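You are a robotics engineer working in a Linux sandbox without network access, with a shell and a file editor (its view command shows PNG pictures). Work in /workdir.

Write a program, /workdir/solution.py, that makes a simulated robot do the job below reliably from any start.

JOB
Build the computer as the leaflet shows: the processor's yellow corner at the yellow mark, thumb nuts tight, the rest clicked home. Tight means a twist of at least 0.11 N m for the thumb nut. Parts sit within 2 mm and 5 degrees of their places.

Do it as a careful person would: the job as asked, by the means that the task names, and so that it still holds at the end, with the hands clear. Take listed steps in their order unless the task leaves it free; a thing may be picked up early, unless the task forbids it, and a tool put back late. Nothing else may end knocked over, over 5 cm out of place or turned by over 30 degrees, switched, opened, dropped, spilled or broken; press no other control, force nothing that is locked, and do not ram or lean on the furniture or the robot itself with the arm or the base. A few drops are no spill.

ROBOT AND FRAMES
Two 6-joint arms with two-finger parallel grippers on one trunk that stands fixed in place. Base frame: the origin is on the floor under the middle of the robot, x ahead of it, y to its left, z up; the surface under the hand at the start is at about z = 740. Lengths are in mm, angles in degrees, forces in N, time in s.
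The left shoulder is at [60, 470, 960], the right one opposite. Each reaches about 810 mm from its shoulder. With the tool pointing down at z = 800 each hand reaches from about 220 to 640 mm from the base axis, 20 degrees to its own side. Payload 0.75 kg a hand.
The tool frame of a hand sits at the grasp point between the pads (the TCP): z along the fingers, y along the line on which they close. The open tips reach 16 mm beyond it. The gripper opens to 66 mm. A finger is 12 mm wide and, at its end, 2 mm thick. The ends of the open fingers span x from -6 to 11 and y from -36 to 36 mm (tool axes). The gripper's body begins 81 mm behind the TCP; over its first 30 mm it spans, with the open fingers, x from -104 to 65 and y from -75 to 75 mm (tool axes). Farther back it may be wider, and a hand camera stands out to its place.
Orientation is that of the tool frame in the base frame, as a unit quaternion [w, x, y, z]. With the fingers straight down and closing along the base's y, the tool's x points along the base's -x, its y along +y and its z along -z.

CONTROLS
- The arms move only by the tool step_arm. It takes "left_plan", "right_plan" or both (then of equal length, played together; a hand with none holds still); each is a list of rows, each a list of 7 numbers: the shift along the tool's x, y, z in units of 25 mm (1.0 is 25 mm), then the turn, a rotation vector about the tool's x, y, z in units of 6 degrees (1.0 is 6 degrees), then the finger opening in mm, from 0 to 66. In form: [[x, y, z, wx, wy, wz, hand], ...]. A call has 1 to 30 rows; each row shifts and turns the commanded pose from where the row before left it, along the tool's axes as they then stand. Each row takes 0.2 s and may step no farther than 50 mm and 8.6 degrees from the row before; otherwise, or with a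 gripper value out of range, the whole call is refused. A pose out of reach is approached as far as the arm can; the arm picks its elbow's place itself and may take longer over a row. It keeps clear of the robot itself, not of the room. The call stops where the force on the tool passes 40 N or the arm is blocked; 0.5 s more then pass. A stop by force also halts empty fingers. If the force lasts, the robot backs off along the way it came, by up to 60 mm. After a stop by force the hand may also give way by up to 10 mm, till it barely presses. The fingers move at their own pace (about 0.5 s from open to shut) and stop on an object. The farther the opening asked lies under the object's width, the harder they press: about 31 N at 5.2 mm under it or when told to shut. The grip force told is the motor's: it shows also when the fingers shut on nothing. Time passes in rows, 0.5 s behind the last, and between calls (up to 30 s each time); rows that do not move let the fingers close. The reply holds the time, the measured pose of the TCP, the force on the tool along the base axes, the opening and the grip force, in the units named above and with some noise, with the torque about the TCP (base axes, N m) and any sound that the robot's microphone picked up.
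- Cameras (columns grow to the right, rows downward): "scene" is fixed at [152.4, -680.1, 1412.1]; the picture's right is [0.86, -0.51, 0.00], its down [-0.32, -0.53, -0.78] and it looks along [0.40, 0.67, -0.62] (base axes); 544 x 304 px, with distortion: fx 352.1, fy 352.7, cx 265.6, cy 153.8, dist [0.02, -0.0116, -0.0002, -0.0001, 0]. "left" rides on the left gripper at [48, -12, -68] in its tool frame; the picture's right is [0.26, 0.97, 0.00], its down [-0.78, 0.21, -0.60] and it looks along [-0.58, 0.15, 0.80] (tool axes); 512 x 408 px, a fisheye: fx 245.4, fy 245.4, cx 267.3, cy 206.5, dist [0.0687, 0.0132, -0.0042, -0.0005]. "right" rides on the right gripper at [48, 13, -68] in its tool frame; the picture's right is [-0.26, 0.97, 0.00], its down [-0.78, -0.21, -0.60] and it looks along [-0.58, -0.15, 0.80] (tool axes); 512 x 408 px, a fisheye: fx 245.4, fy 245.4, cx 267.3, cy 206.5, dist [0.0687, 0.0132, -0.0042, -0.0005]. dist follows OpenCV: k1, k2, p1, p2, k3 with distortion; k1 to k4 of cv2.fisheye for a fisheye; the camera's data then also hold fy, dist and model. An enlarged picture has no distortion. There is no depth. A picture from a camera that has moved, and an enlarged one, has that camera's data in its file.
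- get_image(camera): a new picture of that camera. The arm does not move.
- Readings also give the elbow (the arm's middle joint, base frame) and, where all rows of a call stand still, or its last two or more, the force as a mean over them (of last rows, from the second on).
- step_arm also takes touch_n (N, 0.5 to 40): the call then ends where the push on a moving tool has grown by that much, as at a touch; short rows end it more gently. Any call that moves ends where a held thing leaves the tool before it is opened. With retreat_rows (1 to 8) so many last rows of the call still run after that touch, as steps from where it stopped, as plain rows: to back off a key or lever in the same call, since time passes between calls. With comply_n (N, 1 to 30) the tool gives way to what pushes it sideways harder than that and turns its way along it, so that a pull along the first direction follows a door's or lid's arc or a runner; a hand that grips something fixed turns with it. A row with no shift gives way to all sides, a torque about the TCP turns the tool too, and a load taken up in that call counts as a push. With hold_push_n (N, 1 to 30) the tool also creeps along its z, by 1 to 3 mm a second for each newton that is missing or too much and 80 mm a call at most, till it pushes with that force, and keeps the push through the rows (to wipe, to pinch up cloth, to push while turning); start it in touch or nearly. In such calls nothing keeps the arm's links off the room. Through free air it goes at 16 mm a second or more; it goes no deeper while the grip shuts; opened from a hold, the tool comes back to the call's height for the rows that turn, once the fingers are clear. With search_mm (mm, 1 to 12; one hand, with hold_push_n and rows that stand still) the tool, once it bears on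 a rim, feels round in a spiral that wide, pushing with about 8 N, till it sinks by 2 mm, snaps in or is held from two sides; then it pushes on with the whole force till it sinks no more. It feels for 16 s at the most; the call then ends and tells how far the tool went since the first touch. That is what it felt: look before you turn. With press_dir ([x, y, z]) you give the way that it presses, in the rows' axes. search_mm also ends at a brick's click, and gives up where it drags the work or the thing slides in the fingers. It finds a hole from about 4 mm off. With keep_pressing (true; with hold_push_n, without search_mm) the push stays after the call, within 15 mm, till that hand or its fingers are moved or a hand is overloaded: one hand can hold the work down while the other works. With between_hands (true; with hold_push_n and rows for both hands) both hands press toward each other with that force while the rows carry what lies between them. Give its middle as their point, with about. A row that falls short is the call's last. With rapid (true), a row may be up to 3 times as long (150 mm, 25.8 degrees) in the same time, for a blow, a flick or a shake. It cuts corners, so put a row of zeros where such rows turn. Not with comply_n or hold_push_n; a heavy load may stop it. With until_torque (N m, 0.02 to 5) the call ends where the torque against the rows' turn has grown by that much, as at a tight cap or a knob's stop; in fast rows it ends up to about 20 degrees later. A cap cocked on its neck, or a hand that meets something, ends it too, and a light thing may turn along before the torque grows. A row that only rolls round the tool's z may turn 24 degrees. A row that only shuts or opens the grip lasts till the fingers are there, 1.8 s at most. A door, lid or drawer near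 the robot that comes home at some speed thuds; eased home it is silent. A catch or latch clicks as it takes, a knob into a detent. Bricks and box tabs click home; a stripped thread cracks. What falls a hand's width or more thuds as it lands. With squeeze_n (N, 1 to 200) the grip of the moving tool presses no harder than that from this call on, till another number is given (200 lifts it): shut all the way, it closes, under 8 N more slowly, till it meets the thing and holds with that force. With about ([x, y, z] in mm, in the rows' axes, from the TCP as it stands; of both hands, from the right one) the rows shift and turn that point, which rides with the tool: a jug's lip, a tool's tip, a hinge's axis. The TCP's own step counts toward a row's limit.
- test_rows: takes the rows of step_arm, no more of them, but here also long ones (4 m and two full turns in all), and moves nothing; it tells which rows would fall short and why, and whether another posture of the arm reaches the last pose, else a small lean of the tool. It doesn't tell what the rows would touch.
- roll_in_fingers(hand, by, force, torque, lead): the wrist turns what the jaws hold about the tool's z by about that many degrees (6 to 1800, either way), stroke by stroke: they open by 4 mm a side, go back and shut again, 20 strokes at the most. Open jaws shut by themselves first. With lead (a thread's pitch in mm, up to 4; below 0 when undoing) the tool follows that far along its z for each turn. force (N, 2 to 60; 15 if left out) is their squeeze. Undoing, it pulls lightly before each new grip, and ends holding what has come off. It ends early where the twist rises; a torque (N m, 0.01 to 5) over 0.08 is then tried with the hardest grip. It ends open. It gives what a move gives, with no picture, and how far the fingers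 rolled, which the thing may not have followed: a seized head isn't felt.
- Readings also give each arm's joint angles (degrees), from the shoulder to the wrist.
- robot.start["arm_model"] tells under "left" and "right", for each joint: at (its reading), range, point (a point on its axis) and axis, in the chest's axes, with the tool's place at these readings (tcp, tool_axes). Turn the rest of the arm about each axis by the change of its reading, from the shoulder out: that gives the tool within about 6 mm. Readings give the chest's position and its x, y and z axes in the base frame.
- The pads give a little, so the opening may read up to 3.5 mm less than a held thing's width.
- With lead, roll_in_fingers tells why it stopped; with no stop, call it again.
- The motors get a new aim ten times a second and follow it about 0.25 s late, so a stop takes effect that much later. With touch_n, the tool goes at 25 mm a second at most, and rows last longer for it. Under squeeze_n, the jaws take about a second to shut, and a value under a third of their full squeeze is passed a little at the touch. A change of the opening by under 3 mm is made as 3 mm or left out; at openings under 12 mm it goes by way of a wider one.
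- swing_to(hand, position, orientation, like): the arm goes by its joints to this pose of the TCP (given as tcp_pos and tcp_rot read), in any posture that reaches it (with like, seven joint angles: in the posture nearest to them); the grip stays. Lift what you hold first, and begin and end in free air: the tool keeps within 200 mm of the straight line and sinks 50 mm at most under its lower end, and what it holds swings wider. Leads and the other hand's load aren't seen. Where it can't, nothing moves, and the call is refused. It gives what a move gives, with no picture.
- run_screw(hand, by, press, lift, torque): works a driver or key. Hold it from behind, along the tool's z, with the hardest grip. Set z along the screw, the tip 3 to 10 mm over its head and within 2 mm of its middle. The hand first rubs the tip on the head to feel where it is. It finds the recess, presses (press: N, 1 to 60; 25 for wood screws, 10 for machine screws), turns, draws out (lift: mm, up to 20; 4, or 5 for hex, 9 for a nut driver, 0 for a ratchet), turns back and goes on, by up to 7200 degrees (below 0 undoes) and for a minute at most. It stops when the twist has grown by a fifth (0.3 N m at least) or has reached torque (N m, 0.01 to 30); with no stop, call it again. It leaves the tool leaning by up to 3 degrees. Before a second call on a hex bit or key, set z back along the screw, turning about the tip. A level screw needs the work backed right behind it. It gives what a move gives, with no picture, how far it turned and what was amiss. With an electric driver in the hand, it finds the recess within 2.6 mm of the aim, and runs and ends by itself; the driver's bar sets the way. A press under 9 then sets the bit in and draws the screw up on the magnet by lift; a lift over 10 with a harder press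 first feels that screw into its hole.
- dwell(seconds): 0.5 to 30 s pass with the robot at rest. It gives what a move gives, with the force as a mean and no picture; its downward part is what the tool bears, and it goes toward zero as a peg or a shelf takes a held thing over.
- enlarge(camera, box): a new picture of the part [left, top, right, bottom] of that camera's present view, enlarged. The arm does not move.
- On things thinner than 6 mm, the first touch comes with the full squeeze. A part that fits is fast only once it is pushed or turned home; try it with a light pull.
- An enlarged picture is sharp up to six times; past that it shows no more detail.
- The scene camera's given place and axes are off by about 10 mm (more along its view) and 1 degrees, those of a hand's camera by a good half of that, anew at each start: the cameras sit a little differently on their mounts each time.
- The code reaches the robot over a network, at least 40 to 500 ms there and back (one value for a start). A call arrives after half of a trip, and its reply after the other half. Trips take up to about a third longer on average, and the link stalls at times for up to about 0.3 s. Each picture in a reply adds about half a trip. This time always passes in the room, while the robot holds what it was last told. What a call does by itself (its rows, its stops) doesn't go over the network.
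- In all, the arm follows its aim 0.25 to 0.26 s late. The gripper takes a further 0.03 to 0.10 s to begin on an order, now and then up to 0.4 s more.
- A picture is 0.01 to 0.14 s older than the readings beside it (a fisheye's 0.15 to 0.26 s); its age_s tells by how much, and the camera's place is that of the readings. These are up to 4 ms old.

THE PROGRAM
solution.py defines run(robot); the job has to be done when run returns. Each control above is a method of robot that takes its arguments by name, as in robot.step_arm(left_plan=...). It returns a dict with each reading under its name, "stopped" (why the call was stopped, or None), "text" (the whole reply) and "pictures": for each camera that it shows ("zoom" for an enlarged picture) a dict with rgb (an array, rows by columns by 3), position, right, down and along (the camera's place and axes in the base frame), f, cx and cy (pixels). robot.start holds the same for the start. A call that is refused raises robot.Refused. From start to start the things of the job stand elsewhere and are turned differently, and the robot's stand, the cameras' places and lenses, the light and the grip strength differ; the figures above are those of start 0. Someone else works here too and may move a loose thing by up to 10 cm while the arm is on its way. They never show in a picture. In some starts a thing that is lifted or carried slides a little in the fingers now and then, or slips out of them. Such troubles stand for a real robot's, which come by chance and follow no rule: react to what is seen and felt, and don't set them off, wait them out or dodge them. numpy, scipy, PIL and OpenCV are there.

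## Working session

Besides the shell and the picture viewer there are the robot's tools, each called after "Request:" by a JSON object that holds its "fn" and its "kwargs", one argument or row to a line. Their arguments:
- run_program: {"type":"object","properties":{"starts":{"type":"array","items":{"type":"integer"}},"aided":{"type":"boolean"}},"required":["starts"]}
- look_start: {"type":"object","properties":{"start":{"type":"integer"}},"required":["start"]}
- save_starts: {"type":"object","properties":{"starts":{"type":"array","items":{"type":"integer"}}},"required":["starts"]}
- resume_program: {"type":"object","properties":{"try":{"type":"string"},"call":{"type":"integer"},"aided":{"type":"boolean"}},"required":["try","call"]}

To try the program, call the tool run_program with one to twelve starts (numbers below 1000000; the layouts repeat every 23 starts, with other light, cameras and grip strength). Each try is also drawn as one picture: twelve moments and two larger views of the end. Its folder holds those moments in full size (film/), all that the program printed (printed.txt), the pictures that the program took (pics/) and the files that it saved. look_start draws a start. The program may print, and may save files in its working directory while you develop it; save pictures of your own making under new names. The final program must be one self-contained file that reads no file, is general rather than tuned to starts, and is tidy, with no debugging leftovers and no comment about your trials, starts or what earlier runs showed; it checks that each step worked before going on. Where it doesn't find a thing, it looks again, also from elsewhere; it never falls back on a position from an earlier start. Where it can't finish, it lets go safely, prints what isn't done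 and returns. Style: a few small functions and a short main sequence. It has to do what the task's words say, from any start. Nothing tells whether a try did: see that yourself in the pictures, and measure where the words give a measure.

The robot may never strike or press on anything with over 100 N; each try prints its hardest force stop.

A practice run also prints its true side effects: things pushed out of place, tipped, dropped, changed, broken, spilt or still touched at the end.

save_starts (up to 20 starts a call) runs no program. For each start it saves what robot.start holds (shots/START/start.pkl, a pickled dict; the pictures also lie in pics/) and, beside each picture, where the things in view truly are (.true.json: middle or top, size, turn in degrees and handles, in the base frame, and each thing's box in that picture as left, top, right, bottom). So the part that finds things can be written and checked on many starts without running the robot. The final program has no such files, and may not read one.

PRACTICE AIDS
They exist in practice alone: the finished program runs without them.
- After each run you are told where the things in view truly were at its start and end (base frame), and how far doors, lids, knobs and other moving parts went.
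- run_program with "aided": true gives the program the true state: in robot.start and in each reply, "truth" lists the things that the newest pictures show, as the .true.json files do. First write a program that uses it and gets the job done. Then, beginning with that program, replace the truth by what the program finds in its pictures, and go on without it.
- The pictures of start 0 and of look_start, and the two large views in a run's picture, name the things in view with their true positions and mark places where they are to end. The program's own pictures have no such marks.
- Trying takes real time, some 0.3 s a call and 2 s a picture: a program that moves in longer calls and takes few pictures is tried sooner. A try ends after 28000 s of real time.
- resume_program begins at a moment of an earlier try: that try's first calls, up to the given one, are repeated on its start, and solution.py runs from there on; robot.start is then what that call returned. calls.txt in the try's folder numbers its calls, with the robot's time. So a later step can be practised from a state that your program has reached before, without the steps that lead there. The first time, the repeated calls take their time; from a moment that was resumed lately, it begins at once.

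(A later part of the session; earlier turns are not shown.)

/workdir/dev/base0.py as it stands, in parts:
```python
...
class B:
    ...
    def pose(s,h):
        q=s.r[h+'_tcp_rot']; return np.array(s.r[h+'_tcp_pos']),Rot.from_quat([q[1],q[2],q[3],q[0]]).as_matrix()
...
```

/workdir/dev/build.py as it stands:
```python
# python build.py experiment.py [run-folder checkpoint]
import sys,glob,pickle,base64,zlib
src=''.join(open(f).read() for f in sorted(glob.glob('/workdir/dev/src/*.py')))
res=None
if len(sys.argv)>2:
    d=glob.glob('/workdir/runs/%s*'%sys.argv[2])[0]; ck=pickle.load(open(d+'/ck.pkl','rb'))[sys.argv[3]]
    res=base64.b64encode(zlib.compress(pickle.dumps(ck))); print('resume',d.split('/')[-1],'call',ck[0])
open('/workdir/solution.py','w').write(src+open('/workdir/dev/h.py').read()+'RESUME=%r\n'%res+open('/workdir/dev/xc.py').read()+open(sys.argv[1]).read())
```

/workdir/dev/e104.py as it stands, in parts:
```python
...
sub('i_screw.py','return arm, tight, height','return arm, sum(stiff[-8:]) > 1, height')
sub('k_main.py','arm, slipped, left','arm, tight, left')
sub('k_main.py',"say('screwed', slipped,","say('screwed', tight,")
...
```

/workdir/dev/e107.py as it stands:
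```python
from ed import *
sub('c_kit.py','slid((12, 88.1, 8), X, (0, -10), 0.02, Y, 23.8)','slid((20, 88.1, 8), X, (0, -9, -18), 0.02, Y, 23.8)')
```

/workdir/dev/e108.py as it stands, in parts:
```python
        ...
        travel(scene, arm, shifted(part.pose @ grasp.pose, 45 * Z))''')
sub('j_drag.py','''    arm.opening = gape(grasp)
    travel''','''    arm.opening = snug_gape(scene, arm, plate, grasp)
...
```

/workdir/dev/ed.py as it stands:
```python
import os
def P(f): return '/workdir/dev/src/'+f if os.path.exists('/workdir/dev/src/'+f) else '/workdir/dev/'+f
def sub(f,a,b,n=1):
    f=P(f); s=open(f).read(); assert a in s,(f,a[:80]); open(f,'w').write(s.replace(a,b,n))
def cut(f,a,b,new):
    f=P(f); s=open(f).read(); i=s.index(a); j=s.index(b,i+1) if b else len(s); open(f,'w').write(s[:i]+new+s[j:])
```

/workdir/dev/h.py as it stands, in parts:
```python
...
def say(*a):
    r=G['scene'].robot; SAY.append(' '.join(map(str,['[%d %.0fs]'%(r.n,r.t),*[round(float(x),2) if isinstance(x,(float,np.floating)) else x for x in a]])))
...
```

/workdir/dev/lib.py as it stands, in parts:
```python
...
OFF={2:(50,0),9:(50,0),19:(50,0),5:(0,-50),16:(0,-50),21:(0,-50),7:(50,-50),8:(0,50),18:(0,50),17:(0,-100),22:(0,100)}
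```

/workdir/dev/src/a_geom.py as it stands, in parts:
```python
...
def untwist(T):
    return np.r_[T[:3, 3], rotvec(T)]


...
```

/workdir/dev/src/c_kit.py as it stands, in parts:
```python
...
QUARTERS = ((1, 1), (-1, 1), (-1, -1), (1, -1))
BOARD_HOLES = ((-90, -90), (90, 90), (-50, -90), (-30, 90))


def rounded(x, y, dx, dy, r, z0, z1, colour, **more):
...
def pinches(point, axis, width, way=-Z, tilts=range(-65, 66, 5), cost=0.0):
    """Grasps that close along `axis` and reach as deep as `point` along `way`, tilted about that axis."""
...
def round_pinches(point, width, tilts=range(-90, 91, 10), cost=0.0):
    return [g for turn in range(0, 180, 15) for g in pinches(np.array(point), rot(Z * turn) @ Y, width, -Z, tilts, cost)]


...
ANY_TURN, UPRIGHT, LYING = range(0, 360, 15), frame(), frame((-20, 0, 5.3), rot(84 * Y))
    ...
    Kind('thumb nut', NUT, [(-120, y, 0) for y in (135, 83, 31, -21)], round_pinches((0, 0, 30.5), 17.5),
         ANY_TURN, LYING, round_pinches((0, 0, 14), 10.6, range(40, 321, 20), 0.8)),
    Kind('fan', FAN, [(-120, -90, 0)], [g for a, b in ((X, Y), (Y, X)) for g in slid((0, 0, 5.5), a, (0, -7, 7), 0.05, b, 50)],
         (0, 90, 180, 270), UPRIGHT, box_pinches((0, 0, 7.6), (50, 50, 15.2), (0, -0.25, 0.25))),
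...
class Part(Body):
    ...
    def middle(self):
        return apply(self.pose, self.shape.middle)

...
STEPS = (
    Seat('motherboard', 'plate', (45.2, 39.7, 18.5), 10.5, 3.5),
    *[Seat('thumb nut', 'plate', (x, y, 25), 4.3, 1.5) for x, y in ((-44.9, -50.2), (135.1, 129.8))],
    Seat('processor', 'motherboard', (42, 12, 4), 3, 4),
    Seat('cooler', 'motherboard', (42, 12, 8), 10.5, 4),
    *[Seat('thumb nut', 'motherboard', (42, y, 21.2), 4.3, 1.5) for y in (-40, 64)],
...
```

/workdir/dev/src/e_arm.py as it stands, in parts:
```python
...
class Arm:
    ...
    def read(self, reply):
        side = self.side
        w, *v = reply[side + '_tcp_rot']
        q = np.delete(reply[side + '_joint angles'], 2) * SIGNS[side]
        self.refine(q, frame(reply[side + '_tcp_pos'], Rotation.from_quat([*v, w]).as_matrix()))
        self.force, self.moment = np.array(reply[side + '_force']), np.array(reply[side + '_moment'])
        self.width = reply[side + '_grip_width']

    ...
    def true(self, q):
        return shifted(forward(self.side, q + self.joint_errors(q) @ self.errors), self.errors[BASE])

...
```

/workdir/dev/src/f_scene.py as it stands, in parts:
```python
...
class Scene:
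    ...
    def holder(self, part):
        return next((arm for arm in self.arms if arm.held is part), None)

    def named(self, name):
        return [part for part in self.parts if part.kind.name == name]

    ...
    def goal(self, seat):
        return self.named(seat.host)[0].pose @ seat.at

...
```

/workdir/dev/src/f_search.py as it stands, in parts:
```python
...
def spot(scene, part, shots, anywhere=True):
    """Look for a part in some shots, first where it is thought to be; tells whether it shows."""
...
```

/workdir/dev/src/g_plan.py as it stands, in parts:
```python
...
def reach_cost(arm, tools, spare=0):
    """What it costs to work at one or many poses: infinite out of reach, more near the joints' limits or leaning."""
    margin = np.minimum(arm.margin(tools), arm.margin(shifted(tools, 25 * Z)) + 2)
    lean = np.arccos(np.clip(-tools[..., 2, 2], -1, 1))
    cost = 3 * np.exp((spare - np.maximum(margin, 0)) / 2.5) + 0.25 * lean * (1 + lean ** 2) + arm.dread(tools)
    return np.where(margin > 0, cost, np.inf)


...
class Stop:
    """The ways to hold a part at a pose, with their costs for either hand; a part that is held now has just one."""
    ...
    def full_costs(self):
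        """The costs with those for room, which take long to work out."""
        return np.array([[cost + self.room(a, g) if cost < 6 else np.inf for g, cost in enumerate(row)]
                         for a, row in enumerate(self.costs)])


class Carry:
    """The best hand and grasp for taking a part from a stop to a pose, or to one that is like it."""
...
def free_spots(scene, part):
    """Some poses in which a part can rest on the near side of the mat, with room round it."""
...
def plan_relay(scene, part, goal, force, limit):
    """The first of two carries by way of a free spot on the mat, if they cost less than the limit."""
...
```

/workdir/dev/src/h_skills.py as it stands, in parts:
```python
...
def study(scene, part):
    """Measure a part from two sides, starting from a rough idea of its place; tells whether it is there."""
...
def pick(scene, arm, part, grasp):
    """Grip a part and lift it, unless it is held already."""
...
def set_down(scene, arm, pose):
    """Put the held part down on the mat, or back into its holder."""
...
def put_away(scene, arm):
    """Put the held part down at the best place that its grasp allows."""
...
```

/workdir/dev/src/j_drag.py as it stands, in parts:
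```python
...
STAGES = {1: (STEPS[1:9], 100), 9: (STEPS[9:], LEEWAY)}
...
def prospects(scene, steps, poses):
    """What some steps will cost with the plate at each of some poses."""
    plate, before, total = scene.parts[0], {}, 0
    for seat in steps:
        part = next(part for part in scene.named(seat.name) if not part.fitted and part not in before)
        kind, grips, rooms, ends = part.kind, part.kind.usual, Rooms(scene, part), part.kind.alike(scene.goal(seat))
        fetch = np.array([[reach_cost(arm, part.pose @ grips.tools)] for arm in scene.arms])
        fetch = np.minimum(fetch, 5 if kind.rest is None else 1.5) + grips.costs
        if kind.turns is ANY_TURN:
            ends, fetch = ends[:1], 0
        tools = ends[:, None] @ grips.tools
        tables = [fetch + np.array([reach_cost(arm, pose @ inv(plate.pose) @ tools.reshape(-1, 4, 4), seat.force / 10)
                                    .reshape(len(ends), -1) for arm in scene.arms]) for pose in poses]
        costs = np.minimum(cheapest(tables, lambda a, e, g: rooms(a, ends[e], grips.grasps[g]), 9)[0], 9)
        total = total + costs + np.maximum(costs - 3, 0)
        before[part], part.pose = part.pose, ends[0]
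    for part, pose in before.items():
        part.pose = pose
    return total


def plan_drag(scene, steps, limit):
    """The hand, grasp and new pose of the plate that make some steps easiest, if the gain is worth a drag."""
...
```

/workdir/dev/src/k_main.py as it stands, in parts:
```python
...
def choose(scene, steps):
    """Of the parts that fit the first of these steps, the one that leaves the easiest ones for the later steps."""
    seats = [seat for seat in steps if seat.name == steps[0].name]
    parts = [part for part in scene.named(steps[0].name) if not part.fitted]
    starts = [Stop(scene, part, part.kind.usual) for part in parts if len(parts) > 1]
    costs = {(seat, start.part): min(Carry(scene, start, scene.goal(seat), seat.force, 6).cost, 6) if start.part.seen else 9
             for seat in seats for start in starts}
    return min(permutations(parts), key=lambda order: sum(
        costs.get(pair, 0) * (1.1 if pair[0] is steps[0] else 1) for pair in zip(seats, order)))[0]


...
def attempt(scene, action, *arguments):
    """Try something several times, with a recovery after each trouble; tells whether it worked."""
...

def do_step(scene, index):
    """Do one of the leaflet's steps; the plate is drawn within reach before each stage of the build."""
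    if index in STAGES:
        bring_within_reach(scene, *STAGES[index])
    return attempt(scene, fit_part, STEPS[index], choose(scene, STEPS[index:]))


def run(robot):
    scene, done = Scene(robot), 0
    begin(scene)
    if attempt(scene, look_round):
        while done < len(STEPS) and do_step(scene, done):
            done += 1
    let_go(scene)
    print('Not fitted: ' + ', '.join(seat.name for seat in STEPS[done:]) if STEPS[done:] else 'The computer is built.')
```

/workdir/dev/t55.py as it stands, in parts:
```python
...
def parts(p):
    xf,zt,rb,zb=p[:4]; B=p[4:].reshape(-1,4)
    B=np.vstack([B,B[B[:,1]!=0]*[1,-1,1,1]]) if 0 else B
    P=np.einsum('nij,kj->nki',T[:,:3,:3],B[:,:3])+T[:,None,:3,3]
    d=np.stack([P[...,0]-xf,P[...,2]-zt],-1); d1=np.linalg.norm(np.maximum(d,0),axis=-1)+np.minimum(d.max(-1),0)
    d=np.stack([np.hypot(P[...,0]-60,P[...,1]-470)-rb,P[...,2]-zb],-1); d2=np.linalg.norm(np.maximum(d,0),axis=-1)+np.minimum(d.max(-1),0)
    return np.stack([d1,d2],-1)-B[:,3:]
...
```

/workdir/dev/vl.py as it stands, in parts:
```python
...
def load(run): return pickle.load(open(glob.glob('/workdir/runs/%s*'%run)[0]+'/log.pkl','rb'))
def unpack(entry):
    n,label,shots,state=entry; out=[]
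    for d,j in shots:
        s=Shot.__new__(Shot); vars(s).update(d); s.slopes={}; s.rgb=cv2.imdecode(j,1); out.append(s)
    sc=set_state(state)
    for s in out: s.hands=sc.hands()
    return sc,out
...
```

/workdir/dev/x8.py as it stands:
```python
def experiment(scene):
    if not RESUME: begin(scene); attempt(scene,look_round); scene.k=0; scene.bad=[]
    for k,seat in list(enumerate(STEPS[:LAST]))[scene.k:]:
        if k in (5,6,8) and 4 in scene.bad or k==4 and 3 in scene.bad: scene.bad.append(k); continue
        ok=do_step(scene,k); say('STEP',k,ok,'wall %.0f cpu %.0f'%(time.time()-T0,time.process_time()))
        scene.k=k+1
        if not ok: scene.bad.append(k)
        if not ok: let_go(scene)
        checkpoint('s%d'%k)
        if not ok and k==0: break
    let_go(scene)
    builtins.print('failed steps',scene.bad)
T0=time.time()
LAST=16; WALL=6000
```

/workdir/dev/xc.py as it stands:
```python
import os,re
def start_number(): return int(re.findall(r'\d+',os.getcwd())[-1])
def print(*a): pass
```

```bash
cd /workdir/dev; cat > e109.py <<'EOF'
from ed import *
sub('c_kit.py',"""ANY_TURN, LYING, round_pinches((0, 0, 14), 10.6, range(40, 321, 20), 0.8)),""",
"""ANY_TURN, LYING, round_pinches((0, 0, 14), 10.6, range(40, 321, 20), 0.8)
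         + pinches(np.array([3, 0, 21.5]), Z, 43, X, range(-60, 61, 15), 2)),""")
sub('k_main.py',"""    costs = {(seat, start.part): min(Carry(scene, start, scene.goal(seat), seat.force, 6).cost, 6) if start.part.seen else 9
             for seat in seats for start in starts}
""","""    most = 15 if parts[0].kind.rest is None else 6
    costs = {(seat, start.part): min(Carry(scene, start, scene.goal(seat), seat.force, most).cost, most) if start.part.seen else most + 3
             for seat in seats for start in starts}
""")
sub('j_drag.py',"""        fetch = np.array([[reach_cost(arm, part.pose @ grips.tools)] for arm in scene.arms])
        fetch = np.minimum(fetch, 5 if kind.rest is None else 1.5) + grips.costs
        if kind.turns is ANY_TURN:
            ends, fetch = ends[:1], 0
""","""        if kind.turns is ANY_TURN:
            ends, fetch = ends[:1], 0
        else:
            fetch = np.minimum(Stop(scene, part, grips).full_costs(), grips.costs + (5 if kind.rest is None else 1.5))[:, None]
""")
sub('k_main.py',"""def do_step(scene, index):""","""def save_nuts(scene):
    \"\"\"Move onto the mat any nut that leans on its edge by no more than the rim of the tip, as it would roll off the table.\"\"\"
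    for nut in scene.named('thumb nut'):
        if not scene.holder(nut) and nut.rolls and nut.middle[0] < MAT_EDGE - 5 and nut.seen and study(scene, nut):
            say('edge nut', nut.pose[:3, 3], nut.pose[:3, 2])
            if nut.pose[0, 3] < MAT_EDGE and nut.pose[2, 2] < -0.02:
                start, spots = Stop(scene, nut, nut.kind.every), [spot for spot in free_spots(scene, nut) if spot[0, 3] < -130]
                carry = min((Carry(scene, start, spot) for spot in spots[:20]), key=lambda option: option.cost)
                say('SAVE', carry.cost, carry.arm.side, untwist(carry.end), untwist(carry.grasp.pose))
                if carry.cost < np.inf:
                    pick(scene, carry.arm, nut, carry.grasp)
                    set_down(scene, carry.arm, carry.end)


def do_step(scene, index):""")
EOF
python e109.py; cat > t92.py <<'EOF'
import json,glob,numpy as np
for s in range(0,40):
    d=json.load(open(glob.glob('/workdir/shots/%d/*left*.true.json'%s)[0])) if glob.glob('/workdir/shots/%d/*left*.true.json'%s) else None
    if s==0: print(glob.glob('/workdir/shots/0/*'), glob.glob('/workdir/shots/0/pics/*'))
EOF
python t92.py; cat src/e_arm.py
```

```text
['/workdir/shots/0/start.pkl', '/workdir/shots/0/pics'] ['/workdir/shots/0/pics/000_scene.png', '/workdir/shots/0/pics/000_left.json', '/workdir/shots/0/pics/000_left.png', '/workdir/shots/0/pics/000_scene.json', '/workdir/shots/0/pics/000_scene.true.json', '/workdir/shots/0/pics/000_right.true.json', '/workdir/shots/0/pics/000_right.png', '/workdir/shots/0/pics/000_left.true.json', '/workdir/shots/0/pics/000_right.json']


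# ---------------------------------------------------------------- arm control

KIT_AT = np.array([500.0, -20, 748])
STIFFNESS = np.array([1050, 3800, 4500, 700, 1200, 400])
EYES = {'left': twist([47.7, -12.2, -68.2, -31.1, -24.05, 72.35]), 'right': twist([47.7, 12.7, -68.3, -25.72, -33.42, 100.78])}
OPEN = 66
# The errors of an arm's readings: joint offsets, flex of shoulder and elbow, place of the base, play in the joints.
OFFSET, FLEX, BASE, PLAY = slice(0, 6), slice(6, 8), slice(8, 11), slice(11, 17)
PLAY_SIZE = np.array([0.08, 0.08, 0.08, 0.15, 0.15, 0.15])
FIRST_DOUBT = np.diag(np.r_[1.5, 1.2, 1.5, 2.5, 2.5, 2.5, 1, 1, 15, 15, 1, PLAY_SIZE] ** 2)
HAND_BALLS = np.array([(0, 0, -196, 38), (0, 0, -150, 49), (-85, 0, -114, 38), (54, 0, -86, 22),
                       *[(0, s * y, z, r) for s in (1, -1) for y, z, r in ((46, -88, 44), (31, -47, 42), (30, 0, 27))]])
PLATFORM, PEDESTAL = np.array([162, 823]), np.array([90, 903])
CLOUD = np.vstack([np.zeros(3), np.random.default_rng(0).normal(size=(2000, 3))])
RADII, LINKS_ONLY = np.r_[np.full(7, 50), np.full(7, 42), HAND_BALLS[:, 3]], slice(16)


class Trouble(Exception):
    """A step did not go as it should."""


class Refusal(Trouble):
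    """The robot would not make a move."""


class Slip(Trouble):
    """What the fingers grip has slid in them."""


class Arm:
    """One arm: its readings, the joint angles it is told, and what pictures have taught about its errors."""

    def __init__(self, robot, side):
        self.robot, self.side, self.eye = robot, side, EYES[side]
        self.errors = np.r_[np.zeros(8), -KIT_AT, np.zeros(6)]
        self.doubt, self.edges = FIRST_DOUBT, np.zeros((2, 6))
        self.opening, self.held, self.grasp, self.clicked, self.located = OPEN, None, None, False, False
        self.meeting, self.mishaps = False, []
        self.q = None
        self.read(robot.start)
        self.aim = self.q + self.slack(self.q).mean(0)
        self.sample = robot.start['pictures'][side]

    def read(self, reply):
        side = self.side
        w, *v = reply[side + '_tcp_rot']
        q = np.delete(reply[side + '_joint angles'], 2) * SIGNS[side]
        self.refine(q, frame(reply[side + '_tcp_pos'], Rotation.from_quat([*v, w]).as_matrix()))
        self.force, self.moment = np.array(reply[side + '_force']), np.array(reply[side + '_moment'])
        self.width = reply[side + '_grip_width']

    def refine(self, q, tool):
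        """Take in joint readings, sharpened by the finer reading of the tool's pose."""
        J = jacobian(self.side, q)
        q = q + np.linalg.solve(J.T @ J + 2 * np.eye(6), J.T @ gap(tool, forward(self.side, q)))
        if self.q is not None:
            keep = np.ones(17)
            keep[PLAY] = np.exp(-np.abs(q - self.q) / 6 - 0.05)
            self.errors, self.doubt = self.errors * keep, self.doubt * np.outer(keep, keep)
            self.doubt[PLAY, PLAY] += np.diag((1 - keep[PLAY] ** 2) * PLAY_SIZE ** 2)
        self.q = q

    def levers(self, q):
        """The lever (m) that a weight at the tool has on each joint."""
        return -np.degrees(jacobian(self.side, q)[2]) / 1000

    def joint_errors(self, q):
        """The matrix that turns the errors into angles at the joints."""
        M = np.zeros((6, 17))
        M[:, OFFSET] = M[:, PLAY] = np.eye(6)
        M[1:3, FLEX] = np.diag(self.levers(q)[1:3] - [0.5, 0.3])
        return M

    def true(self, q):
        return shifted(forward(self.side, q + self.joint_errors(q) @ self.errors), self.errors[BASE])

    @property
    def tool(self):
        return self.true(self.q)

    @property
    def shoulder(self):
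        return SHOULDER[self.side] + self.errors[BASE]

    @property
    def berth(self):
        """The pose at which the hand is out of the way."""
        side = np.sign(SHOULDER[self.side][1])
        return frame(self.shoulder + [230, -60 * side, 20], aimed(-15 * side, 0))

    def solve(self, T, near=None):
        """The joint readings at which the tool truly stands at T."""
        q = inverse(self.side, shifted(T, -self.errors[BASE]), near)
        return q - self.joint_errors(q) @ self.errors

    def margin(self, T):
        """How many degrees the tightest joint has to spare at one or many poses; nearness to the robot counts too."""
        T = shifted(T, -self.errors[BASE])
        q = bent_down(self.side, T)
        stretched, q = q[..., 2] < LOWEST[2], q - self.errors[OFFSET]
        spare = np.minimum(np.minimum(q - LOWEST, HIGHEST - q).min(-1), q[..., 4] - 8)
        return np.where(stretched, -99.0, np.minimum(spare, self.clearance(T) / 2.5 - 5))

    def clearance(self, T):
        """The room between the hand, at poses in the base frame, and the robot's platform or the arm's pedestal."""
        balls = HAND_BALLS[:, :3] @ T[..., :3, :3].swapaxes(-1, -2) + T[..., None, :3, 3]
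        out = np.linalg.norm(balls[..., :2] - SHOULDER[self.side][:2], axis=-1)
        beyond = np.array([balls[..., ::2] - PLATFORM, np.stack([out, balls[..., 2]], -1) - PEDESTAL])
        return (np.linalg.norm(np.maximum(beyond, 0), axis=-1) - HAND_BALLS[:, 3]).min((0, -1))

    def dread(self, T):
        """A price on one or many poses that are like those at which this hand has met with trouble."""
        return sum(1.2 * np.exp(-((T[..., :3, 3] - at[:3, 3]) ** 2).sum(-1) / 60 ** 2
                                - (3 - (T[..., :3, :3] * at[:3, :3]).sum((-1, -2))) / 0.12) for at in self.mishaps)

    def sensitivity(self, lever=(0, 0, 0)):
        """How the errors shift and turn the tool, or a point that lies so far from it."""
        H = jacobian(self.side, self.q) @ self.joint_errors(self.q)
        H[:3] += np.cross(np.radians(H[3:].T), lever).T
        H[:3, BASE] = np.eye(3)
        return H

    def learn(self, tool, doubt):
        """Kalman update from a sighting of the tool's true pose."""
        H = self.sensitivity()
        gain = self.doubt @ H.T @ np.linalg.inv(H @ self.doubt @ H.T + doubt)
        self.errors = self.errors + gain @ gap(tool, self.tool)
        self.doubt = self.doubt - gain @ H @ self.doubt

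    def bodies(self, q=None):
        tool = self.tool if q is None else self.true(q)
        return [Body(shape, tool @ frame(Y * s * self.width / 2)) for shape, s in zip(FINGERS, (1, -1))] + [Body(PALM, tool)]

    def balls(self, q):
        """The middles of the balls that cover the arm."""
        frames = chain(self.side, q + self.joint_errors(q) @ self.errors)
        shoulder, elbow, wrist = (frames[k][:3, 3] for k in (0, 2, 3))
        return np.vstack([np.linspace(shoulder, elbow, 7), np.linspace(elbow, wrist, 7),
                          apply(frames[-1], HAND_BALLS[:, :3])]) + self.errors[BASE]

    def slack(self, q):
        """How far the command must lead each joint to move it down and up its scale, against weight and friction."""
        lever = self.levers(q)
        sag = -lever * [0, 2.35, 1.4, 3.5, 3, 0]
        if self.held:
            sag = sag + self.bear(apply(inv(self.grasp.pose), self.held.shape.middle), self.held.kind.weight * Z, q)
        friction = np.array([0.25, 0.21 + abs(lever[1]), 0.35, 0.15, 0.17, 0.3])
        return np.array([sag - friction, sag + friction]) + self.edges

    def call(self, control, **arguments):
        """Work a control, and take in the readings, the sound of a catch, and the loss of a held part."""
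        try:
            reply = getattr(self.robot, control)(**arguments)
        except self.robot.Refused as refusal:
            raise Refusal('the %s arm refused: %s' % (self.side, refusal))
        self.read(reply)
        for line in reply['text'].splitlines():
            if line.startswith('heard') and ('snap' in line or 'pop' in line):
                self.clicked = line.rfind('snap') > line.rfind('pop')
        if reply['stopped'] or 'out of reach' in reply['text']:
            self.aim = self.q + self.slack(self.q).mean(0)
        if self.held and self.width < 0.6 * self.grasp.width - 2:
            part, self.held = self.held, None
            part.pose = part.rested if np.hypot(*gap(part.pose, part.rested)[:2]) < 50 else part.pose
            raise Trouble('the %s slipped out of the fingers' % part.kind.name)
        if self.held:
            self.held.pose = self.tool @ inv(self.grasp.pose)
        if reply['stopped']:
            raise (Slip if 'left the tool' in reply['stopped'] else Trouble)('the %s arm %s' % (self.side, reply['stopped']))

    def swing(self, aim):
        T = forward(self.side, aim)
        *v, w = Rotation.from_matrix(T[:3, :3]).as_quat()
        self.call('swing_to', hand=self.side, position=T[:3, 3].tolist(), orientation=[w, *v],
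                  like=np.insert(aim * SIGNS[self.side], 2, 0).tolist())
        self.aim, self.edges = aim, 0.6 * self.edges

    def regain(self):
        """Make the command what it is thought to be, where the arm stands; close to the robot that may be refused."""
        with suppress(Refusal):
            self.swing(self.q + self.slack(self.q).mean(0))

    def send(self, aims, **options):
        """Play commanded joint angles as rows."""
        rows, last = [], self.aim
        for aim in aims:
            aim = np.clip(aim, LOWEST - [4, 3, 8, 9, 4, 4], HIGHEST + [4, 0.9, 6, 9, 5, 4])
            d = gap(forward(self.side, aim), forward(self.side, last))
            count = int(max(np.linalg.norm(d[:3]) / 42, np.linalg.norm(d[3:]) / 7.5, np.abs(aim - last).max() / 12)) + 1
            steps = np.linspace(last, aim, count + 1)
            for a, b in zip(steps, steps[1:]):
                d = untwist(inv(forward(self.side, a)) @ forward(self.side, b))
                rows.append((b, [*(d / [25, 25, 25, 6, 6, 6]).round(6).tolist(), float(self.opening)]))
            last = aim
        for start in range(0, len(rows), 30):
            some = rows[start:start + 30]
            self.aim = some[-1][0]
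            self.call('step_arm', **{self.side + '_plan': [row for _, row in some]}, **options)

    def follow(self, path, free=True, opening=None, **options):
        """Move through joint readings, leading each joint by its slack; in free air, learn that slack."""
        lead, last, aims, heading_ = self.aim - self.q, self.q, [], np.zeros(6)
        if opening is not None:
            self.opening, aims = opening, [self.aim]
        for q in path:
            lead = np.clip(lead + 10 * (q - last), *self.slack(q))
            heading_ = np.clip(heading_ + q - last, -0.3, 0.3)
            aims.append(q + lead)
            last = q
        before = self.q
        self.send(aims, **options)
        if free:
            self.learn_slack(heading_ * (np.abs(self.q - before) > 0.15))

    def learn_slack(self, moved):
        beyond = self.aim - self.q - self.slack(self.q)
        at_edge = [(moved < -0.1) | (beyond[0] < 0), (moved > 0.1) | (beyond[1] > 0)]
        self.edges = np.clip(self.edges + 0.35 * beyond * at_edge, -0.8, 0.8)
        self.edges[:, 3:] = self.edges[:, 3:].mean(0)

    def line(self, start, goal, pace):
        """Joint readings along a straight line, `pace` mm apart and closer toward the end."""
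        d = gap(goal, start)
        count = int(max(np.linalg.norm(d[:3]), 4 * np.linalg.norm(d[3:])) / pace) + 1
        shares = np.r_[np.arange(1, count) / count, 1 - 0.4 / count, 1 - 0.12 / count, 1]
        path = [self.q]
        for share in shares:
            path.append(self.solve(between(start, goal, share), path[-1]))
        return path[1:]

    def move(self, goal, pace=10, free=True):
        self.follow(self.line(self.tool, goal, pace), free)

    def nudge(self, goal, point, free=True):
        """Bring a point of the tool to its goal by a pure shift of the command, which leaves the wrist calm."""
        tool, J = self.tool, jacobian(self.side, self.q)
        J[:3] += np.cross(np.radians(J[3:].T), tool[:3, :3] @ point).T
        miss = np.r_[apply(goal, point) - apply(tool, point), gap(goal, tool)[3:]]
        band, per_mm = self.slack(self.q), np.linalg.inv(jacobian(self.side, self.aim))[:, :3]
        shift, before = np.zeros(3), self.q
        for size in (5, 2, 0.7, 0.25):
            shifts = shift + size * CLOUD
            lead = np.clip(self.aim - self.q, *band) + shifts @ per_mm.T
            left = miss - (lead - np.clip(lead, *band)) @ J.T
            shift = shifts[(((left / [0.3, 0.3, 1, 1, 1, 1]) ** 2).sum(1) + (shifts ** 2).sum(1) / 150).argmin()]
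        self.send([inverse(self.side, shifted(forward(self.side, self.aim), shift), self.aim)])
        if free:
            self.learn_slack(self.q - before)

    def miss(self, goal, point):
        return apply(goal, point) - apply(self.tool, point)

    def settle(self, goal, point=PINCH, within=(0.6, 1.5, 0.9), tries=6):
        """Correct the tool until a point of it is close enough to its goal: sideways, in height and in angle."""
        for _ in range(tries):
            miss, askew = self.miss(goal, point), np.abs(gap(goal, self.tool)[3:]).max()
            if askew > within[2] or miss[2] > within[1] or np.linalg.norm(miss) > 5:
                self.follow([self.solve(goal, self.q)] * 2)
            elif np.hypot(*miss[:2]) > within[0] or miss[2] < -within[1]:
                self.nudge(goal, point)
            else:
                return True
        return False

    def lower(self, goal, point, entry):
        """Creep straight down to a pose, or until something bears the tool; tells the height that is left.

        The last of the way before the height `entry` is only taken when the point is well in line.
        """
        stuck = waited = 0
        while stuck < 3 and self.miss(goal, point)[2] < -0.4:
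            *aside, height = -self.miss(goal, point)
            wait = entry + 0.5 < height < entry + 3 and np.hypot(*aside) > 0.7 and waited < 3
            step = 0.2 if wait else min(2.5, max(1.6, height - entry - 2.2)) if height > entry else 2.5
            self.nudge(shifted(goal, max(height - step, -0.8) * Z), point, free=height - step > entry + 0.5)
            waited += wait
            stuck = stuck + 1 if not wait and height + self.miss(goal, point)[2] < 0.4 else 0
        return -self.miss(goal, point)[2]

    def grip(self, opening):
        self.opening = float(np.clip(opening, 0, OPEN))
        self.send([self.aim], squeeze_n=200)

    def hold(self, part, grasp):
        self.held, self.grasp, self.clicked = part, Grasp(grasp.pose, grasp.width), False
        self.grasp.pose = inv(part.pose) @ self.tool

    def bear(self, point, force, q):
        """The lead of each joint that makes a point of the tool push with a force."""
        lever = self.true(q)[:3, :3] @ point
        J = jacobian(self.side, q)
        return (np.degrees(J[:3]).T @ force + J[3:].T @ np.cross(lever, force)) / STIFFNESS

    def press(self, point, force, rows=4):
        """Push a point of the tool with a force from where it stands, and wait for it to give."""
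        sag = self.slack(self.q)
        lead = self.bear(point, force, self.q)
        lead = lead + sag.mean(0) + np.clip(lead, *(sag - sag.mean(0)))
        self.send(list(np.linspace(self.aim, self.q + lead, rows + 1)[1:]) + [self.q + lead])

    def relax(self, point):
        """Ease a push off without pulling."""
        self.press(point, -2.5 * Z, 3)
```

```bash
cd /workdir/dev; cat > e110.py <<'EOF'
from ed import *
cut('k_main.py',"def save_nuts(scene):","def do_step(scene, index):",'''def teeters(scene, nut):
    """Whether a nut leans on the mat's edge by no more than the rim of its tip."""
    near = nut.seen and nut.rolls and nut.middle[0] < MAT_EDGE - 5 and study(scene, nut)
    say('edge nut', near, nut.pose[:3, 3], nut.pose[:3, 2])
    return near and nut.pose[0, 3] < MAT_EDGE and nut.pose[2, 2] < -0.02


def save_nut(scene, nut):
    """Move a nut that is about to roll off the table onto the mat."""
    if scene.holder(nut) or teeters(scene, nut):
        start, spots = Stop(scene, nut, nut.kind.every), [spot for spot in free_spots(scene, nut) if spot[0, 3] < -130]
        carry = min((Carry(scene, start, spot) for spot in spots[:20] + [nut.home]), key=lambda option: option.cost)
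        say('SAVE', carry.cost, carry.arm.side, untwist(carry.end), untwist(carry.grasp.pose))
        if carry.cost < np.inf:
            pick(scene, carry.arm, nut, carry.grasp)
            set_down(scene, carry.arm, carry.end)
        elif scene.holder(nut):
            put_away(scene, scene.holder(nut))


''')
sub('k_main.py',"""    if attempt(scene, look_round):
""","""    if attempt(scene, look_round) and all(attempt(scene, save_nut, nut) for nut in scene.named('thumb nut')):
""")
sub('c_kit.py',"BOARD_HOLES = ((-90, -90), (90, 90), (-50, -90), (-30, 90))\n","BOARD_HOLES = ((-90, -90), (90, 90), (-50, -90), (-30, 90))\nMAT_EDGE = -177.75\n")
sub('x8.py',"attempt(scene,look_round); scene.k=0","attempt(scene,look_round); [attempt(scene,save_nut,nut) for nut in scene.named('thumb nut')]; scene.k=0")
EOF
python e110.py; sed -i 's/ + \[nut.home\])/)/' src/k_main.py; grep -n "spots\[:20\]" src/k_main.py; cat lib.py | head -20; cat > t92.py <<'EOF'
import json,glob,numpy as np
for s in range(0,40):
    out={}
    for f in glob.glob('/workdir/shots/%d/pics/*.true.json'%s):
        d=json.load(open(f))
        if s==0 and not out: print(str(d)[:900])
        break
EOF
python t92.py
```

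```text
145:        carry = min((Carry(scene, start, spot) for spot in spots[:20]), key=lambda option: option.cost)
# loads the solution's modules for offline work
import glob,pickle,sys,time,os,json
for f in sorted(glob.glob('/workdir/dev/src/*.py')): exec(compile(open(f).read(),f,'exec'),globals())
sys.path.insert(0,'/workdir/dev')
from mont import mont
np.set_printoptions(precision=2,suppress=True,linewidth=200)
_t=open('/workdir/dev/dv.py').read(); exec(_t[_t.index('def overlay'):])
class Fake:
    def __init__(s,n): s.start=pickle.load(open(f'/workdir/shots/{n}/start.pkl','rb'))
OFF={2:(50,0),9:(50,0),19:(50,0),5:(0,-50),16:(0,-50),21:(0,-50),7:(50,-50),8:(0,50),18:(0,50),17:(0,-100),22:(0,100)}
{'time_s': 0.0, 'things': [{'name': 'green motherboard', 'centre': [550.0, 270.0, 775.0], 'size': [200.0, 200.0, 30.0], 'yaw': -90.0, 'tilt': 0, 'foot_top_z': [760.0, 790.0], 'box': [184, 98, 262, 148]}, {'name': 'processor', 'centre': [385.0, 190.0, 760.0], 'size': [38.0, 38.0, 4.0], 'yaw': -90.0, 'tilt': 0, 'foot_top_z': [758.0, 762.0], 'box': [177, 146, 193, 157]}, {'name': 'copper cooler', 'centre': [385.0, 310.0, 766.0], 'size': [120.0, 55.0, 37.0], 'yaw': -90.0, 'tilt': 0, 'foot_top_z': [748.0, 785.0], 'box': [162, 123, 184, 144]}, {'name': 'thumb nut', 'centre': [380.0, 115.0, 769.0], 'size': [18.0, 18.0, 43.0], 'yaw': -90.0, 'tilt': 0, 'foot_top_z': [748.0, 791.0], 'box': [188, 155, 195, 169]}, {'name': 'thumb nut', 'centre': [405.0, 44.0, 756.0], 'size': [18.0, 18.0, 43.0], 'yaw': -73.0, 'tilt': 84, 'foot_top_z': [745.0, 767.0], 'box': [203, 170, 217, 182]}, {'name': 'thumb nut'
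```

```bash
cd /workdir/dev; cat > t93.py <<'EOF'
import sys
__name__='x'
exec(open('/workdir/dev/vl.py').read())
def say(*a): print(*a)
L=load('049_start300')
e=[e for e in L if e[1]=='trouble' and e[0]>=772][0]
sc,shots=unpack(e)
part=[p for p in sc.named('thumb nut') if not p.fitted][0]
t=time.time()
r=plan_relay(sc,part,sc.goal(STEPS[6]),0,15)
print(time.time()-t, r and (r.cost,r.arm.side,r.grasp.width,untwist(r.end),(part.pose@r.grasp.pose)[:3,2]))
L=load('049_start321')
e=[e for e in L if e[0]>=1515][0]
sc,shots=unpack(e)
for a in sc.arms: a.mishaps=[]
t=time.time(); print(choose(sc,STEPS[9:]).middle,time.time()-t)
e=[e for e in L if e[0]>=1476][0]
sc,shots=unpack(e)
for p in sc.named('fan'): p.fitted=True; p.pose=sc.goal(STEPS[8])
t=time.time(); plan_drag(sc,*STAGES[9]); print(time.time()-t)
for s in range(0,23):
    d=json.load(open('/workdir/shots/%d/pics/000_scene.true.json'%s))['things']
    o=np.array([500,-20,748])+[*OFF.get(s,(0,0)),0]
    print(s,[(tuple((np.array(t['centre'])-o).astype(int).tolist()),t['yaw'],t['tilt']) for t in d if t['name']=='thumb nut' and t['centre'][0]-o[0]<-165])
EOF
python t93.py
```

```text
4.858565807342529 (np.float64(2.4773562261999036), 'left', 43, array([ -72.86,  284.02,    5.3 ,   98.66,   19.13, -100.34]), array([ 0.26,  0.09, -0.96]))
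[  89.8  -195.     20.05] 0.7692313194274902
DRAG 32.9187442263933 12.327975820883983 1.6838658069196535 [-16. -34.   0.] 6.000000000000002 1 [ -29.8  -110.6    21.41]
12.808536767959595
0 [((-191, -22, 3), -121.0, 97)]
1 [((-184, 17, 5), -134.0, 100)]
2 [((-189, 160, 4), 160.0, 98), ((-167, 71, 8), 145.0, 84), ((-188, -1, 4), 158.0, 99)]
3 [((-202, 146, 0), 175.0, 84), ((-174, 63, 8), -133.0, 84), ((-199, 14, 0), 174.0, 84), ((-183, -63, 5), -160.0, 101)]
4 []
5 [((-184, 166, 5), 177.0, 100)]
6 [((-182, -30, 5), -169.0, 101)]
7 [((-210, 145, 0), -114.0, 84), ((-203, 51, 0), -172.0, 84), ((-196, -42, 0), 145.0, 84)]
8 [((-185, 194, 5), -169.0, 100), ((-198, 19, 0), 172.0, 84), ((-182, -61, 5), -174.0, 102)]
9 [((-188, 156, 4), 162.0, 99), ((-192, 105, 4), 179.0, 98), ((-196, 39, 4), -169.0, 98), ((-186, -107, 3), -113.0, 97)]
10 [((-183, -38, 5), -153.0, 100)]
11 [((-199, 97, 0), -166.0, 84), ((-194, 53, 0), 157.0, 84), ((-206, -38, 0), -34.0, 83)]
12 [((-201, 186, 0), 158.0, 84), ((-198, -65, 3), 161.0, 97)]
13 [((-196, -5, 0), -156.0, 84)]
14 [((-191, 178, 4), 179.0, 98), ((-194, 63, 0), -176.0, 84)]
15 [((-187, -124, 4), 161.0, 99)]
16 [((-189, 142, 5), -173.0, 69), ((-170, 80, 8), -130.0, 82), ((-191, -7, 4), -176.0, 98)]
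17 [((-192, 144, 0), -145.0, 84), ((-207, 101, -1), 93.0, 79), ((-198, 1, 3), 156.0, 97)]
18 [((-184, 175, 4), 123.0, 100), ((-191, 34, 3), -127.0, 96), ((-190, -25, 4), 152.0, 97)]
19 [((-207, -11, 0), -145.0, 84)]
20 [((-189, 2, 4), -146.0, 98), ((-203, -100, 0), 151.0, 84)]
21 [((-195, 33, 0), 152.0, 84), ((-189, -65, 4), -142.0, 98)]
22 [((-199, -44, 3), -179.0, 98), ((-191, -118, 4), -124.0, 97)]
```

```bash
cd /workdir/dev; sed 's/LAST=16/LAST=1/' x8.py > x14.py; python build.py x14.py; python final.py /workdir/dev/final_v3.py | tail -3
```

```text
unused attrs set()
unused in find_build {'azimuth'}
2362 lines; longest 137
```

Request:
{"fn": "run_program", "kwargs": {
  "starts": [225,317,363,354,367,345]
}}

```text
start 225: the program ran to its end; ended at 657 s after 352 calls; force stops 0; side effects: none; picture: runs/051_start225/film.png
truly, at the start (base frame, mm): green motherboard middle [550.0, 320.0, 775.0], turned -90.0 degrees; processor middle [385.0, 240.0, 760.0], turned -90.0 degrees; copper cooler middle [385.0, 360.0, 766.0], turned -90.0 degrees; thumb nut middle [316.0, 205.0, 752.0], turned 123.0 degrees; thumb nut middle [350.0, 115.0, 756.0], turned 109.0 degrees; thumb nut middle [309.0, 64.0, 751.0], turned -127.0 degrees; thumb nut middle [310.0, 5.0, 752.0], turned 152.0 degrees; cooler fan middle [380.0, -60.0, 755.0], turned -90.0 degrees; purple heat sink middle [365.0, -155.0, 755.0], turned -90.0 degrees; memory stick middle [590.0, -165.0, 768.0], turned -90.0 degrees; memory stick middle [590.0, -210.0, 768.0], turned -90.0 degrees; graphics card middle [480.0, -287.0, 787.0], turned -90.0 degrees; sound card middle [415.0, -291.0, 780.0], turned -90.0 degrees; teal drive middle [610.0, -270.0, 798.0], turned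 -90.0 degrees; teal drive middle [610.0, -330.0, 798.0], turned -90.0 degrees; green power button middle [360.0, -260.0, 761.0], turned -90.0 degrees
truly, at the end (base frame, mm): green motherboard middle [544.0, 71.0, 781.0], turned -90.0 degrees; processor middle [385.0, 240.0, 760.0], turned -90.0 degrees; copper cooler middle [385.0, 360.0, 766.0], turned -90.0 degrees; thumb nut middle [316.0, 205.0, 752.0], turned 107.0 degrees; thumb nut middle [349.0, 116.0, 756.0], turned 112.0 degrees; thumb nut middle [354.0, 179.0, 756.0], turned 124.0 degrees; thumb nut middle [310.0, 5.0, 751.0], turned 153.0 degrees; cooler fan middle [380.0, -60.0, 755.0], turned -90.0 degrees; purple heat sink middle [365.0, -155.0, 755.0], turned -90.0 degrees; memory stick middle [590.0, -165.0, 768.0], turned -90.0 degrees; memory stick middle [590.0, -210.0, 768.0], turned -90.0 degrees; graphics card middle [480.0, -288.0, 787.0], turned -90.0 degrees; sound card middle [415.0, -291.0, 780.0], turned -90.0 degrees; teal drive middle [610.0, -270.0, 798.0], turned -90.0 degrees; teal drive middle [610.0, -330.0, 798.0], turned -90.0 degrees; green power button middle [360.0, -260.0, 761.0], turned -90.0 degrees
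failed steps []

start 317: the program ran to its end; ended at 404 s after 237 calls; force stops 0; side effects: none; picture: runs/051_start317/film.png
truly, at the start (base frame, mm): green motherboard middle [550.0, 320.0, 775.0], turned -90.0 degrees; processor middle [385.0, 240.0, 760.0], turned -90.0 degrees; copper cooler middle [385.0, 360.0, 766.0], turned -90.0 degrees; thumb nut middle [316.0, 205.0, 752.0], turned 123.0 degrees; thumb nut middle [350.0, 115.0, 756.0], turned 109.0 degrees; thumb nut middle [309.0, 64.0, 751.0], turned -127.0 degrees; thumb nut middle [310.0, 5.0, 752.0], turned 152.0 degrees; cooler fan middle [380.0, -60.0, 755.0], turned -90.0 degrees; purple heat sink middle [365.0, -155.0, 755.0], turned -90.0 degrees; memory stick middle [590.0, -165.0, 768.0], turned -90.0 degrees; memory stick middle [590.0, -210.0, 768.0], turned -90.0 degrees; graphics card middle [480.0, -287.0, 787.0], turned -90.0 degrees; sound card middle [415.0, -291.0, 780.0], turned -90.0 degrees; teal drive middle [610.0, -270.0, 798.0], turned -90.0 degrees; teal drive middle [610.0, -330.0, 798.0], turned -90.0 degrees; green power button middle [360.0, -260.0, 761.0], turned -90.0 degrees
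truly, at the end (base frame, mm): green motherboard middle [545.0, 71.0, 781.0], turned -90.0 degrees; processor middle [385.0, 240.0, 760.0], turned -90.0 degrees; copper cooler middle [385.0, 360.0, 766.0], turned -90.0 degrees; thumb nut middle [316.0, 205.0, 752.0], turned 107.0 degrees; thumb nut middle [350.0, 115.0, 756.0], turned 109.0 degrees; thumb nut middle [355.0, 177.0, 756.0], turned 120.0 degrees; thumb nut middle [310.0, 5.0, 751.0], turned 152.0 degrees; cooler fan middle [380.0, -60.0, 755.0], turned -90.0 degrees; purple heat sink middle [365.0, -155.0, 755.0], turned -90.0 degrees; memory stick middle [590.0, -165.0, 768.0], turned -90.0 degrees; memory stick middle [590.0, -210.0, 768.0], turned -90.0 degrees; graphics card middle [480.0, -288.0, 787.0], turned -90.0 degrees; sound card middle [415.0, -291.0, 780.0], turned -90.0 degrees; teal drive middle [610.0, -270.0, 798.0], turned -90.0 degrees; teal drive middle [610.0, -330.0, 798.0], turned -90.0 degrees
failed steps []

start 363: the program ran to its end; ended at 409 s after 228 calls; force stops 0; side effects: none; picture: runs/051_start363/film.png
truly, at the start (base frame, mm): green motherboard middle [550.0, 320.0, 775.0], turned -90.0 degrees; processor middle [385.0, 240.0, 760.0], turned -90.0 degrees; copper cooler middle [385.0, 360.0, 766.0], turned -90.0 degrees; thumb nut middle [316.0, 205.0, 752.0], turned 123.0 degrees; thumb nut middle [350.0, 115.0, 756.0], turned 109.0 degrees; thumb nut middle [309.0, 64.0, 751.0], turned -127.0 degrees; thumb nut middle [310.0, 5.0, 752.0], turned 152.0 degrees; cooler fan middle [380.0, -60.0, 755.0], turned -90.0 degrees; purple heat sink middle [365.0, -155.0, 755.0], turned -90.0 degrees; memory stick middle [590.0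, -165.0, 768.0], turned -90.0 degrees; memory stick middle [590.0, -210.0, 768.0], turned -90.0 degrees; graphics card middle [480.0, -287.0, 787.0], turned -90.0 degrees; sound card middle [415.0, -291.0, 780.0], turned -90.0 degrees; teal drive middle [610.0, -270.0, 798.0], turned -90.0 degrees; teal drive middle [610.0, -330.0, 798.0], turned -90.0 degrees; green power button middle [360.0, -260.0, 761.0], turned -90.0 degrees
truly, at the end (base frame, mm): green motherboard middle [544.0, 71.0, 781.0], turned -90.0 degrees; processor middle [385.0, 240.0, 760.0], turned -90.0 degrees; copper cooler middle [385.0, 360.0, 766.0], turned -90.0 degrees; thumb nut middle [350.0, 115.0, 756.0], turned 109.0 degrees; thumb nut middle [310.0, 5.0, 751.0], turned 153.0 degrees; cooler fan middle [380.0, -60.0, 755.0], turned -90.0 degrees; purple heat sink middle [365.0, -155.0, 755.0], turned -90.0 degrees; memory stick middle [590.0, -165.0, 768.0], turned -90.0 degrees; memory stick middle [590.0, -210.0, 768.0], turned -90.0 degrees; graphics card middle [480.0, -287.0, 787.0], turned -90.0 degrees; sound card middle [415.0, -291.0, 780.0], turned -90.0 degrees; teal drive middle [610.0, -270.0, 798.0], turned -90.0 degrees; teal drive middle [610.0, -330.0, 798.0], turned -90.0 degrees; green power button middle [360.0, -260.0, 761.0], turned -90.0 degrees
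failed steps []

start 354: the program ran to its end; ended at 437 s after 253 calls; force stops 0; side effects: none; picture: runs/051_start354/film.png
truly, at the start (base frame, mm): green motherboard middle [600.0, 270.0, 775.0], turned -90.0 degrees; processor middle [435.0, 190.0, 760.0], turned -90.0 degrees; copper cooler middle [435.0, 310.0, 766.0], turned -90.0 degrees; thumb nut middle [362.0, 136.0, 752.0], turned 162.0 degrees; thumb nut middle [358.0, 85.0, 752.0], turned 179.0 degrees; thumb nut middle [354.0, 19.0, 752.0], turned -169.0 degrees; thumb nut middle [364.0, -127.0, 751.0], turned -113.0 degrees; cooler fan middle [430.0, -110.0, 755.0], turned -90.0 degrees; purple heat sink middle [415.0, -205.0, 755.0], turned -90.0 degrees; memory stick middle [640.0, -215.0, 768.0], turned -90.0 degrees; memory stick middle [640.0, -260.0, 768.0], turned -90.0 degrees; graphics card middle [530.0, -338.0, 787.0], turned -90.0 degrees; sound card middle [465.0, -341.0, 780.0], turned -90.0 degrees; teal drive middle [660.0, -320.0, 798.0], turned -90.0 degrees; teal drive middle [660.0, -380.0, 798.0], turned -90.0 degrees; green power button middle [410.0, -310.0, 761.0], turned -90.0 degrees
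truly, at the end (base frame, mm): green motherboard middle [594.0, 21.0, 781.0], turned -90.0 degrees; processor middle [435.0, 190.0, 760.0], turned -90.0 degrees; copper cooler middle [435.0, 310.0, 766.0], turned -90.0 degrees; thumb nut middle [363.0, 138.0, 752.0], turned 105.0 degrees; thumb nut middle [358.0, 87.0, 752.0], turned 108.0 degrees; thumb nut middle [353.0, 21.0, 751.0], turned 125.0 degrees; cooler fan middle [430.0, -110.0, 755.0], turned -90.0 degrees; memory stick middle [640.0, -215.0, 768.0], turned -90.0 degrees; memory stick middle [640.0, -260.0, 768.0], turned -90.0 degrees; graphics card middle [530.0, -337.0, 787.0], turned -90.0 degrees; sound card middle [465.0, -341.0, 780.0], turned -90.0 degrees; teal drive middle [660.0, -320.0, 798.0], turned -90.0 degrees; teal drive middle [660.0, -380.0, 798.0], turned -90.0 degrees; green power button middle [410.0, -310.0, 761.0], turned -90.0 degrees
failed steps []

start 367: the program ran to its end; ended at 524 s after 261 calls; force stops 0; side effects: none; picture: runs/051_start367/film.png
truly, at the start (base frame, mm): green motherboard middle [550.0, 370.0, 775.0], turned -90.0 degrees; processor middle [385.0, 290.0, 760.0], turned -90.0 degrees; copper cooler middle [385.0, 410.0, 766.0], turned -90.0 degrees; thumb nut middle [380.0, 215.0, 769.0], turned -90.0 degrees; thumb nut middle [354.0, 157.0, 756.0], turned 167.0 degrees; thumb nut middle [301.0, 37.0, 751.0], turned -179.0 degrees; thumb nut middle [309.0, -38.0, 752.0], turned -124.0 degrees; cooler fan middle [380.0, -10.0, 755.0], turned -90.0 degrees; purple heat sink middle [300.0, -119.0, 747.0], turned -93.0 degrees; memory stick middle [590.0, -115.0, 768.0], turned -90.0 degrees; memory stick middle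 [590.0, -160.0, 768.0], turned -90.0 degrees; graphics card middle [480.0, -237.0, 787.0], turned -90.0 degrees; sound card middle [415.0, -241.0, 780.0], turned -90.0 degrees; teal drive middle [610.0, -220.0, 798.0], turned -90.0 degrees; teal drive middle [610.0, -280.0, 798.0], turned -90.0 degrees; green power button middle [388.0, -134.0, 761.0], turned -154.0 degrees
truly, at the end (base frame, mm): green motherboard middle [544.0, 120.0, 781.0], turned -90.0 degrees; processor middle [385.0, 290.0, 760.0], turned -90.0 degrees; copper cooler middle [385.0, 410.0, 766.0], turned -90.0 degrees; thumb nut middle [380.0, 215.0, 769.0], turned -90.0 degrees; thumb nut middle [354.0, 155.0, 756.0], turned -125.0 degrees; thumb nut middle [347.0, -53.0, 756.0], turned 45.0 degrees; thumb nut middle [343.0, -153.0, 756.0], turned -133.0 degrees; cooler fan middle [380.0, -10.0, 755.0], turned -90.0 degrees; purple heat sink middle [300.0, -119.0, 747.0], turned -93.0 degrees; memory stick middle [590.0, -115.0, 768.0], turned -90.0 degrees; memory stick middle [590.0, -160.0, 768.0], turned -90.0 degrees; graphics card middle [480.0, -237.0, 787.0], turned -90.0 degrees; sound card middle [415.0, -241.0, 780.0], turned -90.0 degrees; teal drive middle [610.0, -220.0, 798.0], turned -90.0 degrees; teal drive middle [610.0, -280.0, 798.0], turned -90.0 degrees; green power button middle [388.0, -134.0, 761.0], turned -154.0 degrees
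failed steps []

start 345: the program ran to its end; ended at 532 s after 249 calls; force stops 0; side effects: none; picture: runs/051_start345/film.png
truly, at the start (base frame, mm): green motherboard middle [550.0, 270.0, 775.0], turned -90.0 degrees; processor middle [385.0, 190.0, 760.0], turned -90.0 degrees; copper cooler middle [385.0, 310.0, 766.0], turned -90.0 degrees; thumb nut middle [380.0, 115.0, 769.0], turned -90.0 degrees; thumb nut middle [405.0, 44.0, 756.0], turned -73.0 degrees; thumb nut middle [380.0, 11.0, 769.0], turned -90.0 degrees; thumb nut middle [309.0, -42.0, 751.0], turned -121.0 degrees; cooler fan middle [380.0, -110.0, 755.0], turned -90.0 degrees; purple heat sink middle [365.0, -205.0, 755.0], turned -90.0 degrees; memory stick middle [590.0, -215.0, 768.0], turned -90.0 degrees; memory stick middle [590.0, -260.0, 768.0], turned -90.0 degrees; graphics card middle [480.0, -337.0, 787.0], turned -90.0 degrees; sound card middle [445.0, -227.0, 756.0], turned -173.0 degrees; teal drive middle [610.0, -320.0, 798.0], turned -90.0 degrees; teal drive middle [610.0, -380.0, 798.0], turned -90.0 degrees; green power button middle [360.0, -310.0, 761.0], turned -90.0 degrees
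truly, at the end (base frame, mm): green motherboard middle [544.0, 21.0, 781.0], turned -90.0 degrees; copper cooler middle [385.0, 310.0, 766.0], turned -90.0 degrees; thumb nut middle [350.0, -53.0, 756.0], turned 131.0 degrees; purple heat sink middle [365.0, -205.0, 755.0], turned -90.0 degrees; memory stick middle [590.0, -215.0, 768.0], turned -90.0 degrees; memory stick middle [590.0, -260.0, 768.0], turned -90.0 degrees; graphics card middle [480.0, -337.0, 787.0], turned -90.0 degrees; sound card middle [445.0, -227.0, 755.0], turned -173.0 degrees; teal drive middle [610.0, -320.0, 798.0], turned -90.0 degrees; teal drive middle [610.0, -380.0, 798.0], turned -90.0 degrees; green power button middle [360.0, -310.0, 761.0], turned -90.0 degrees
failed steps []
```

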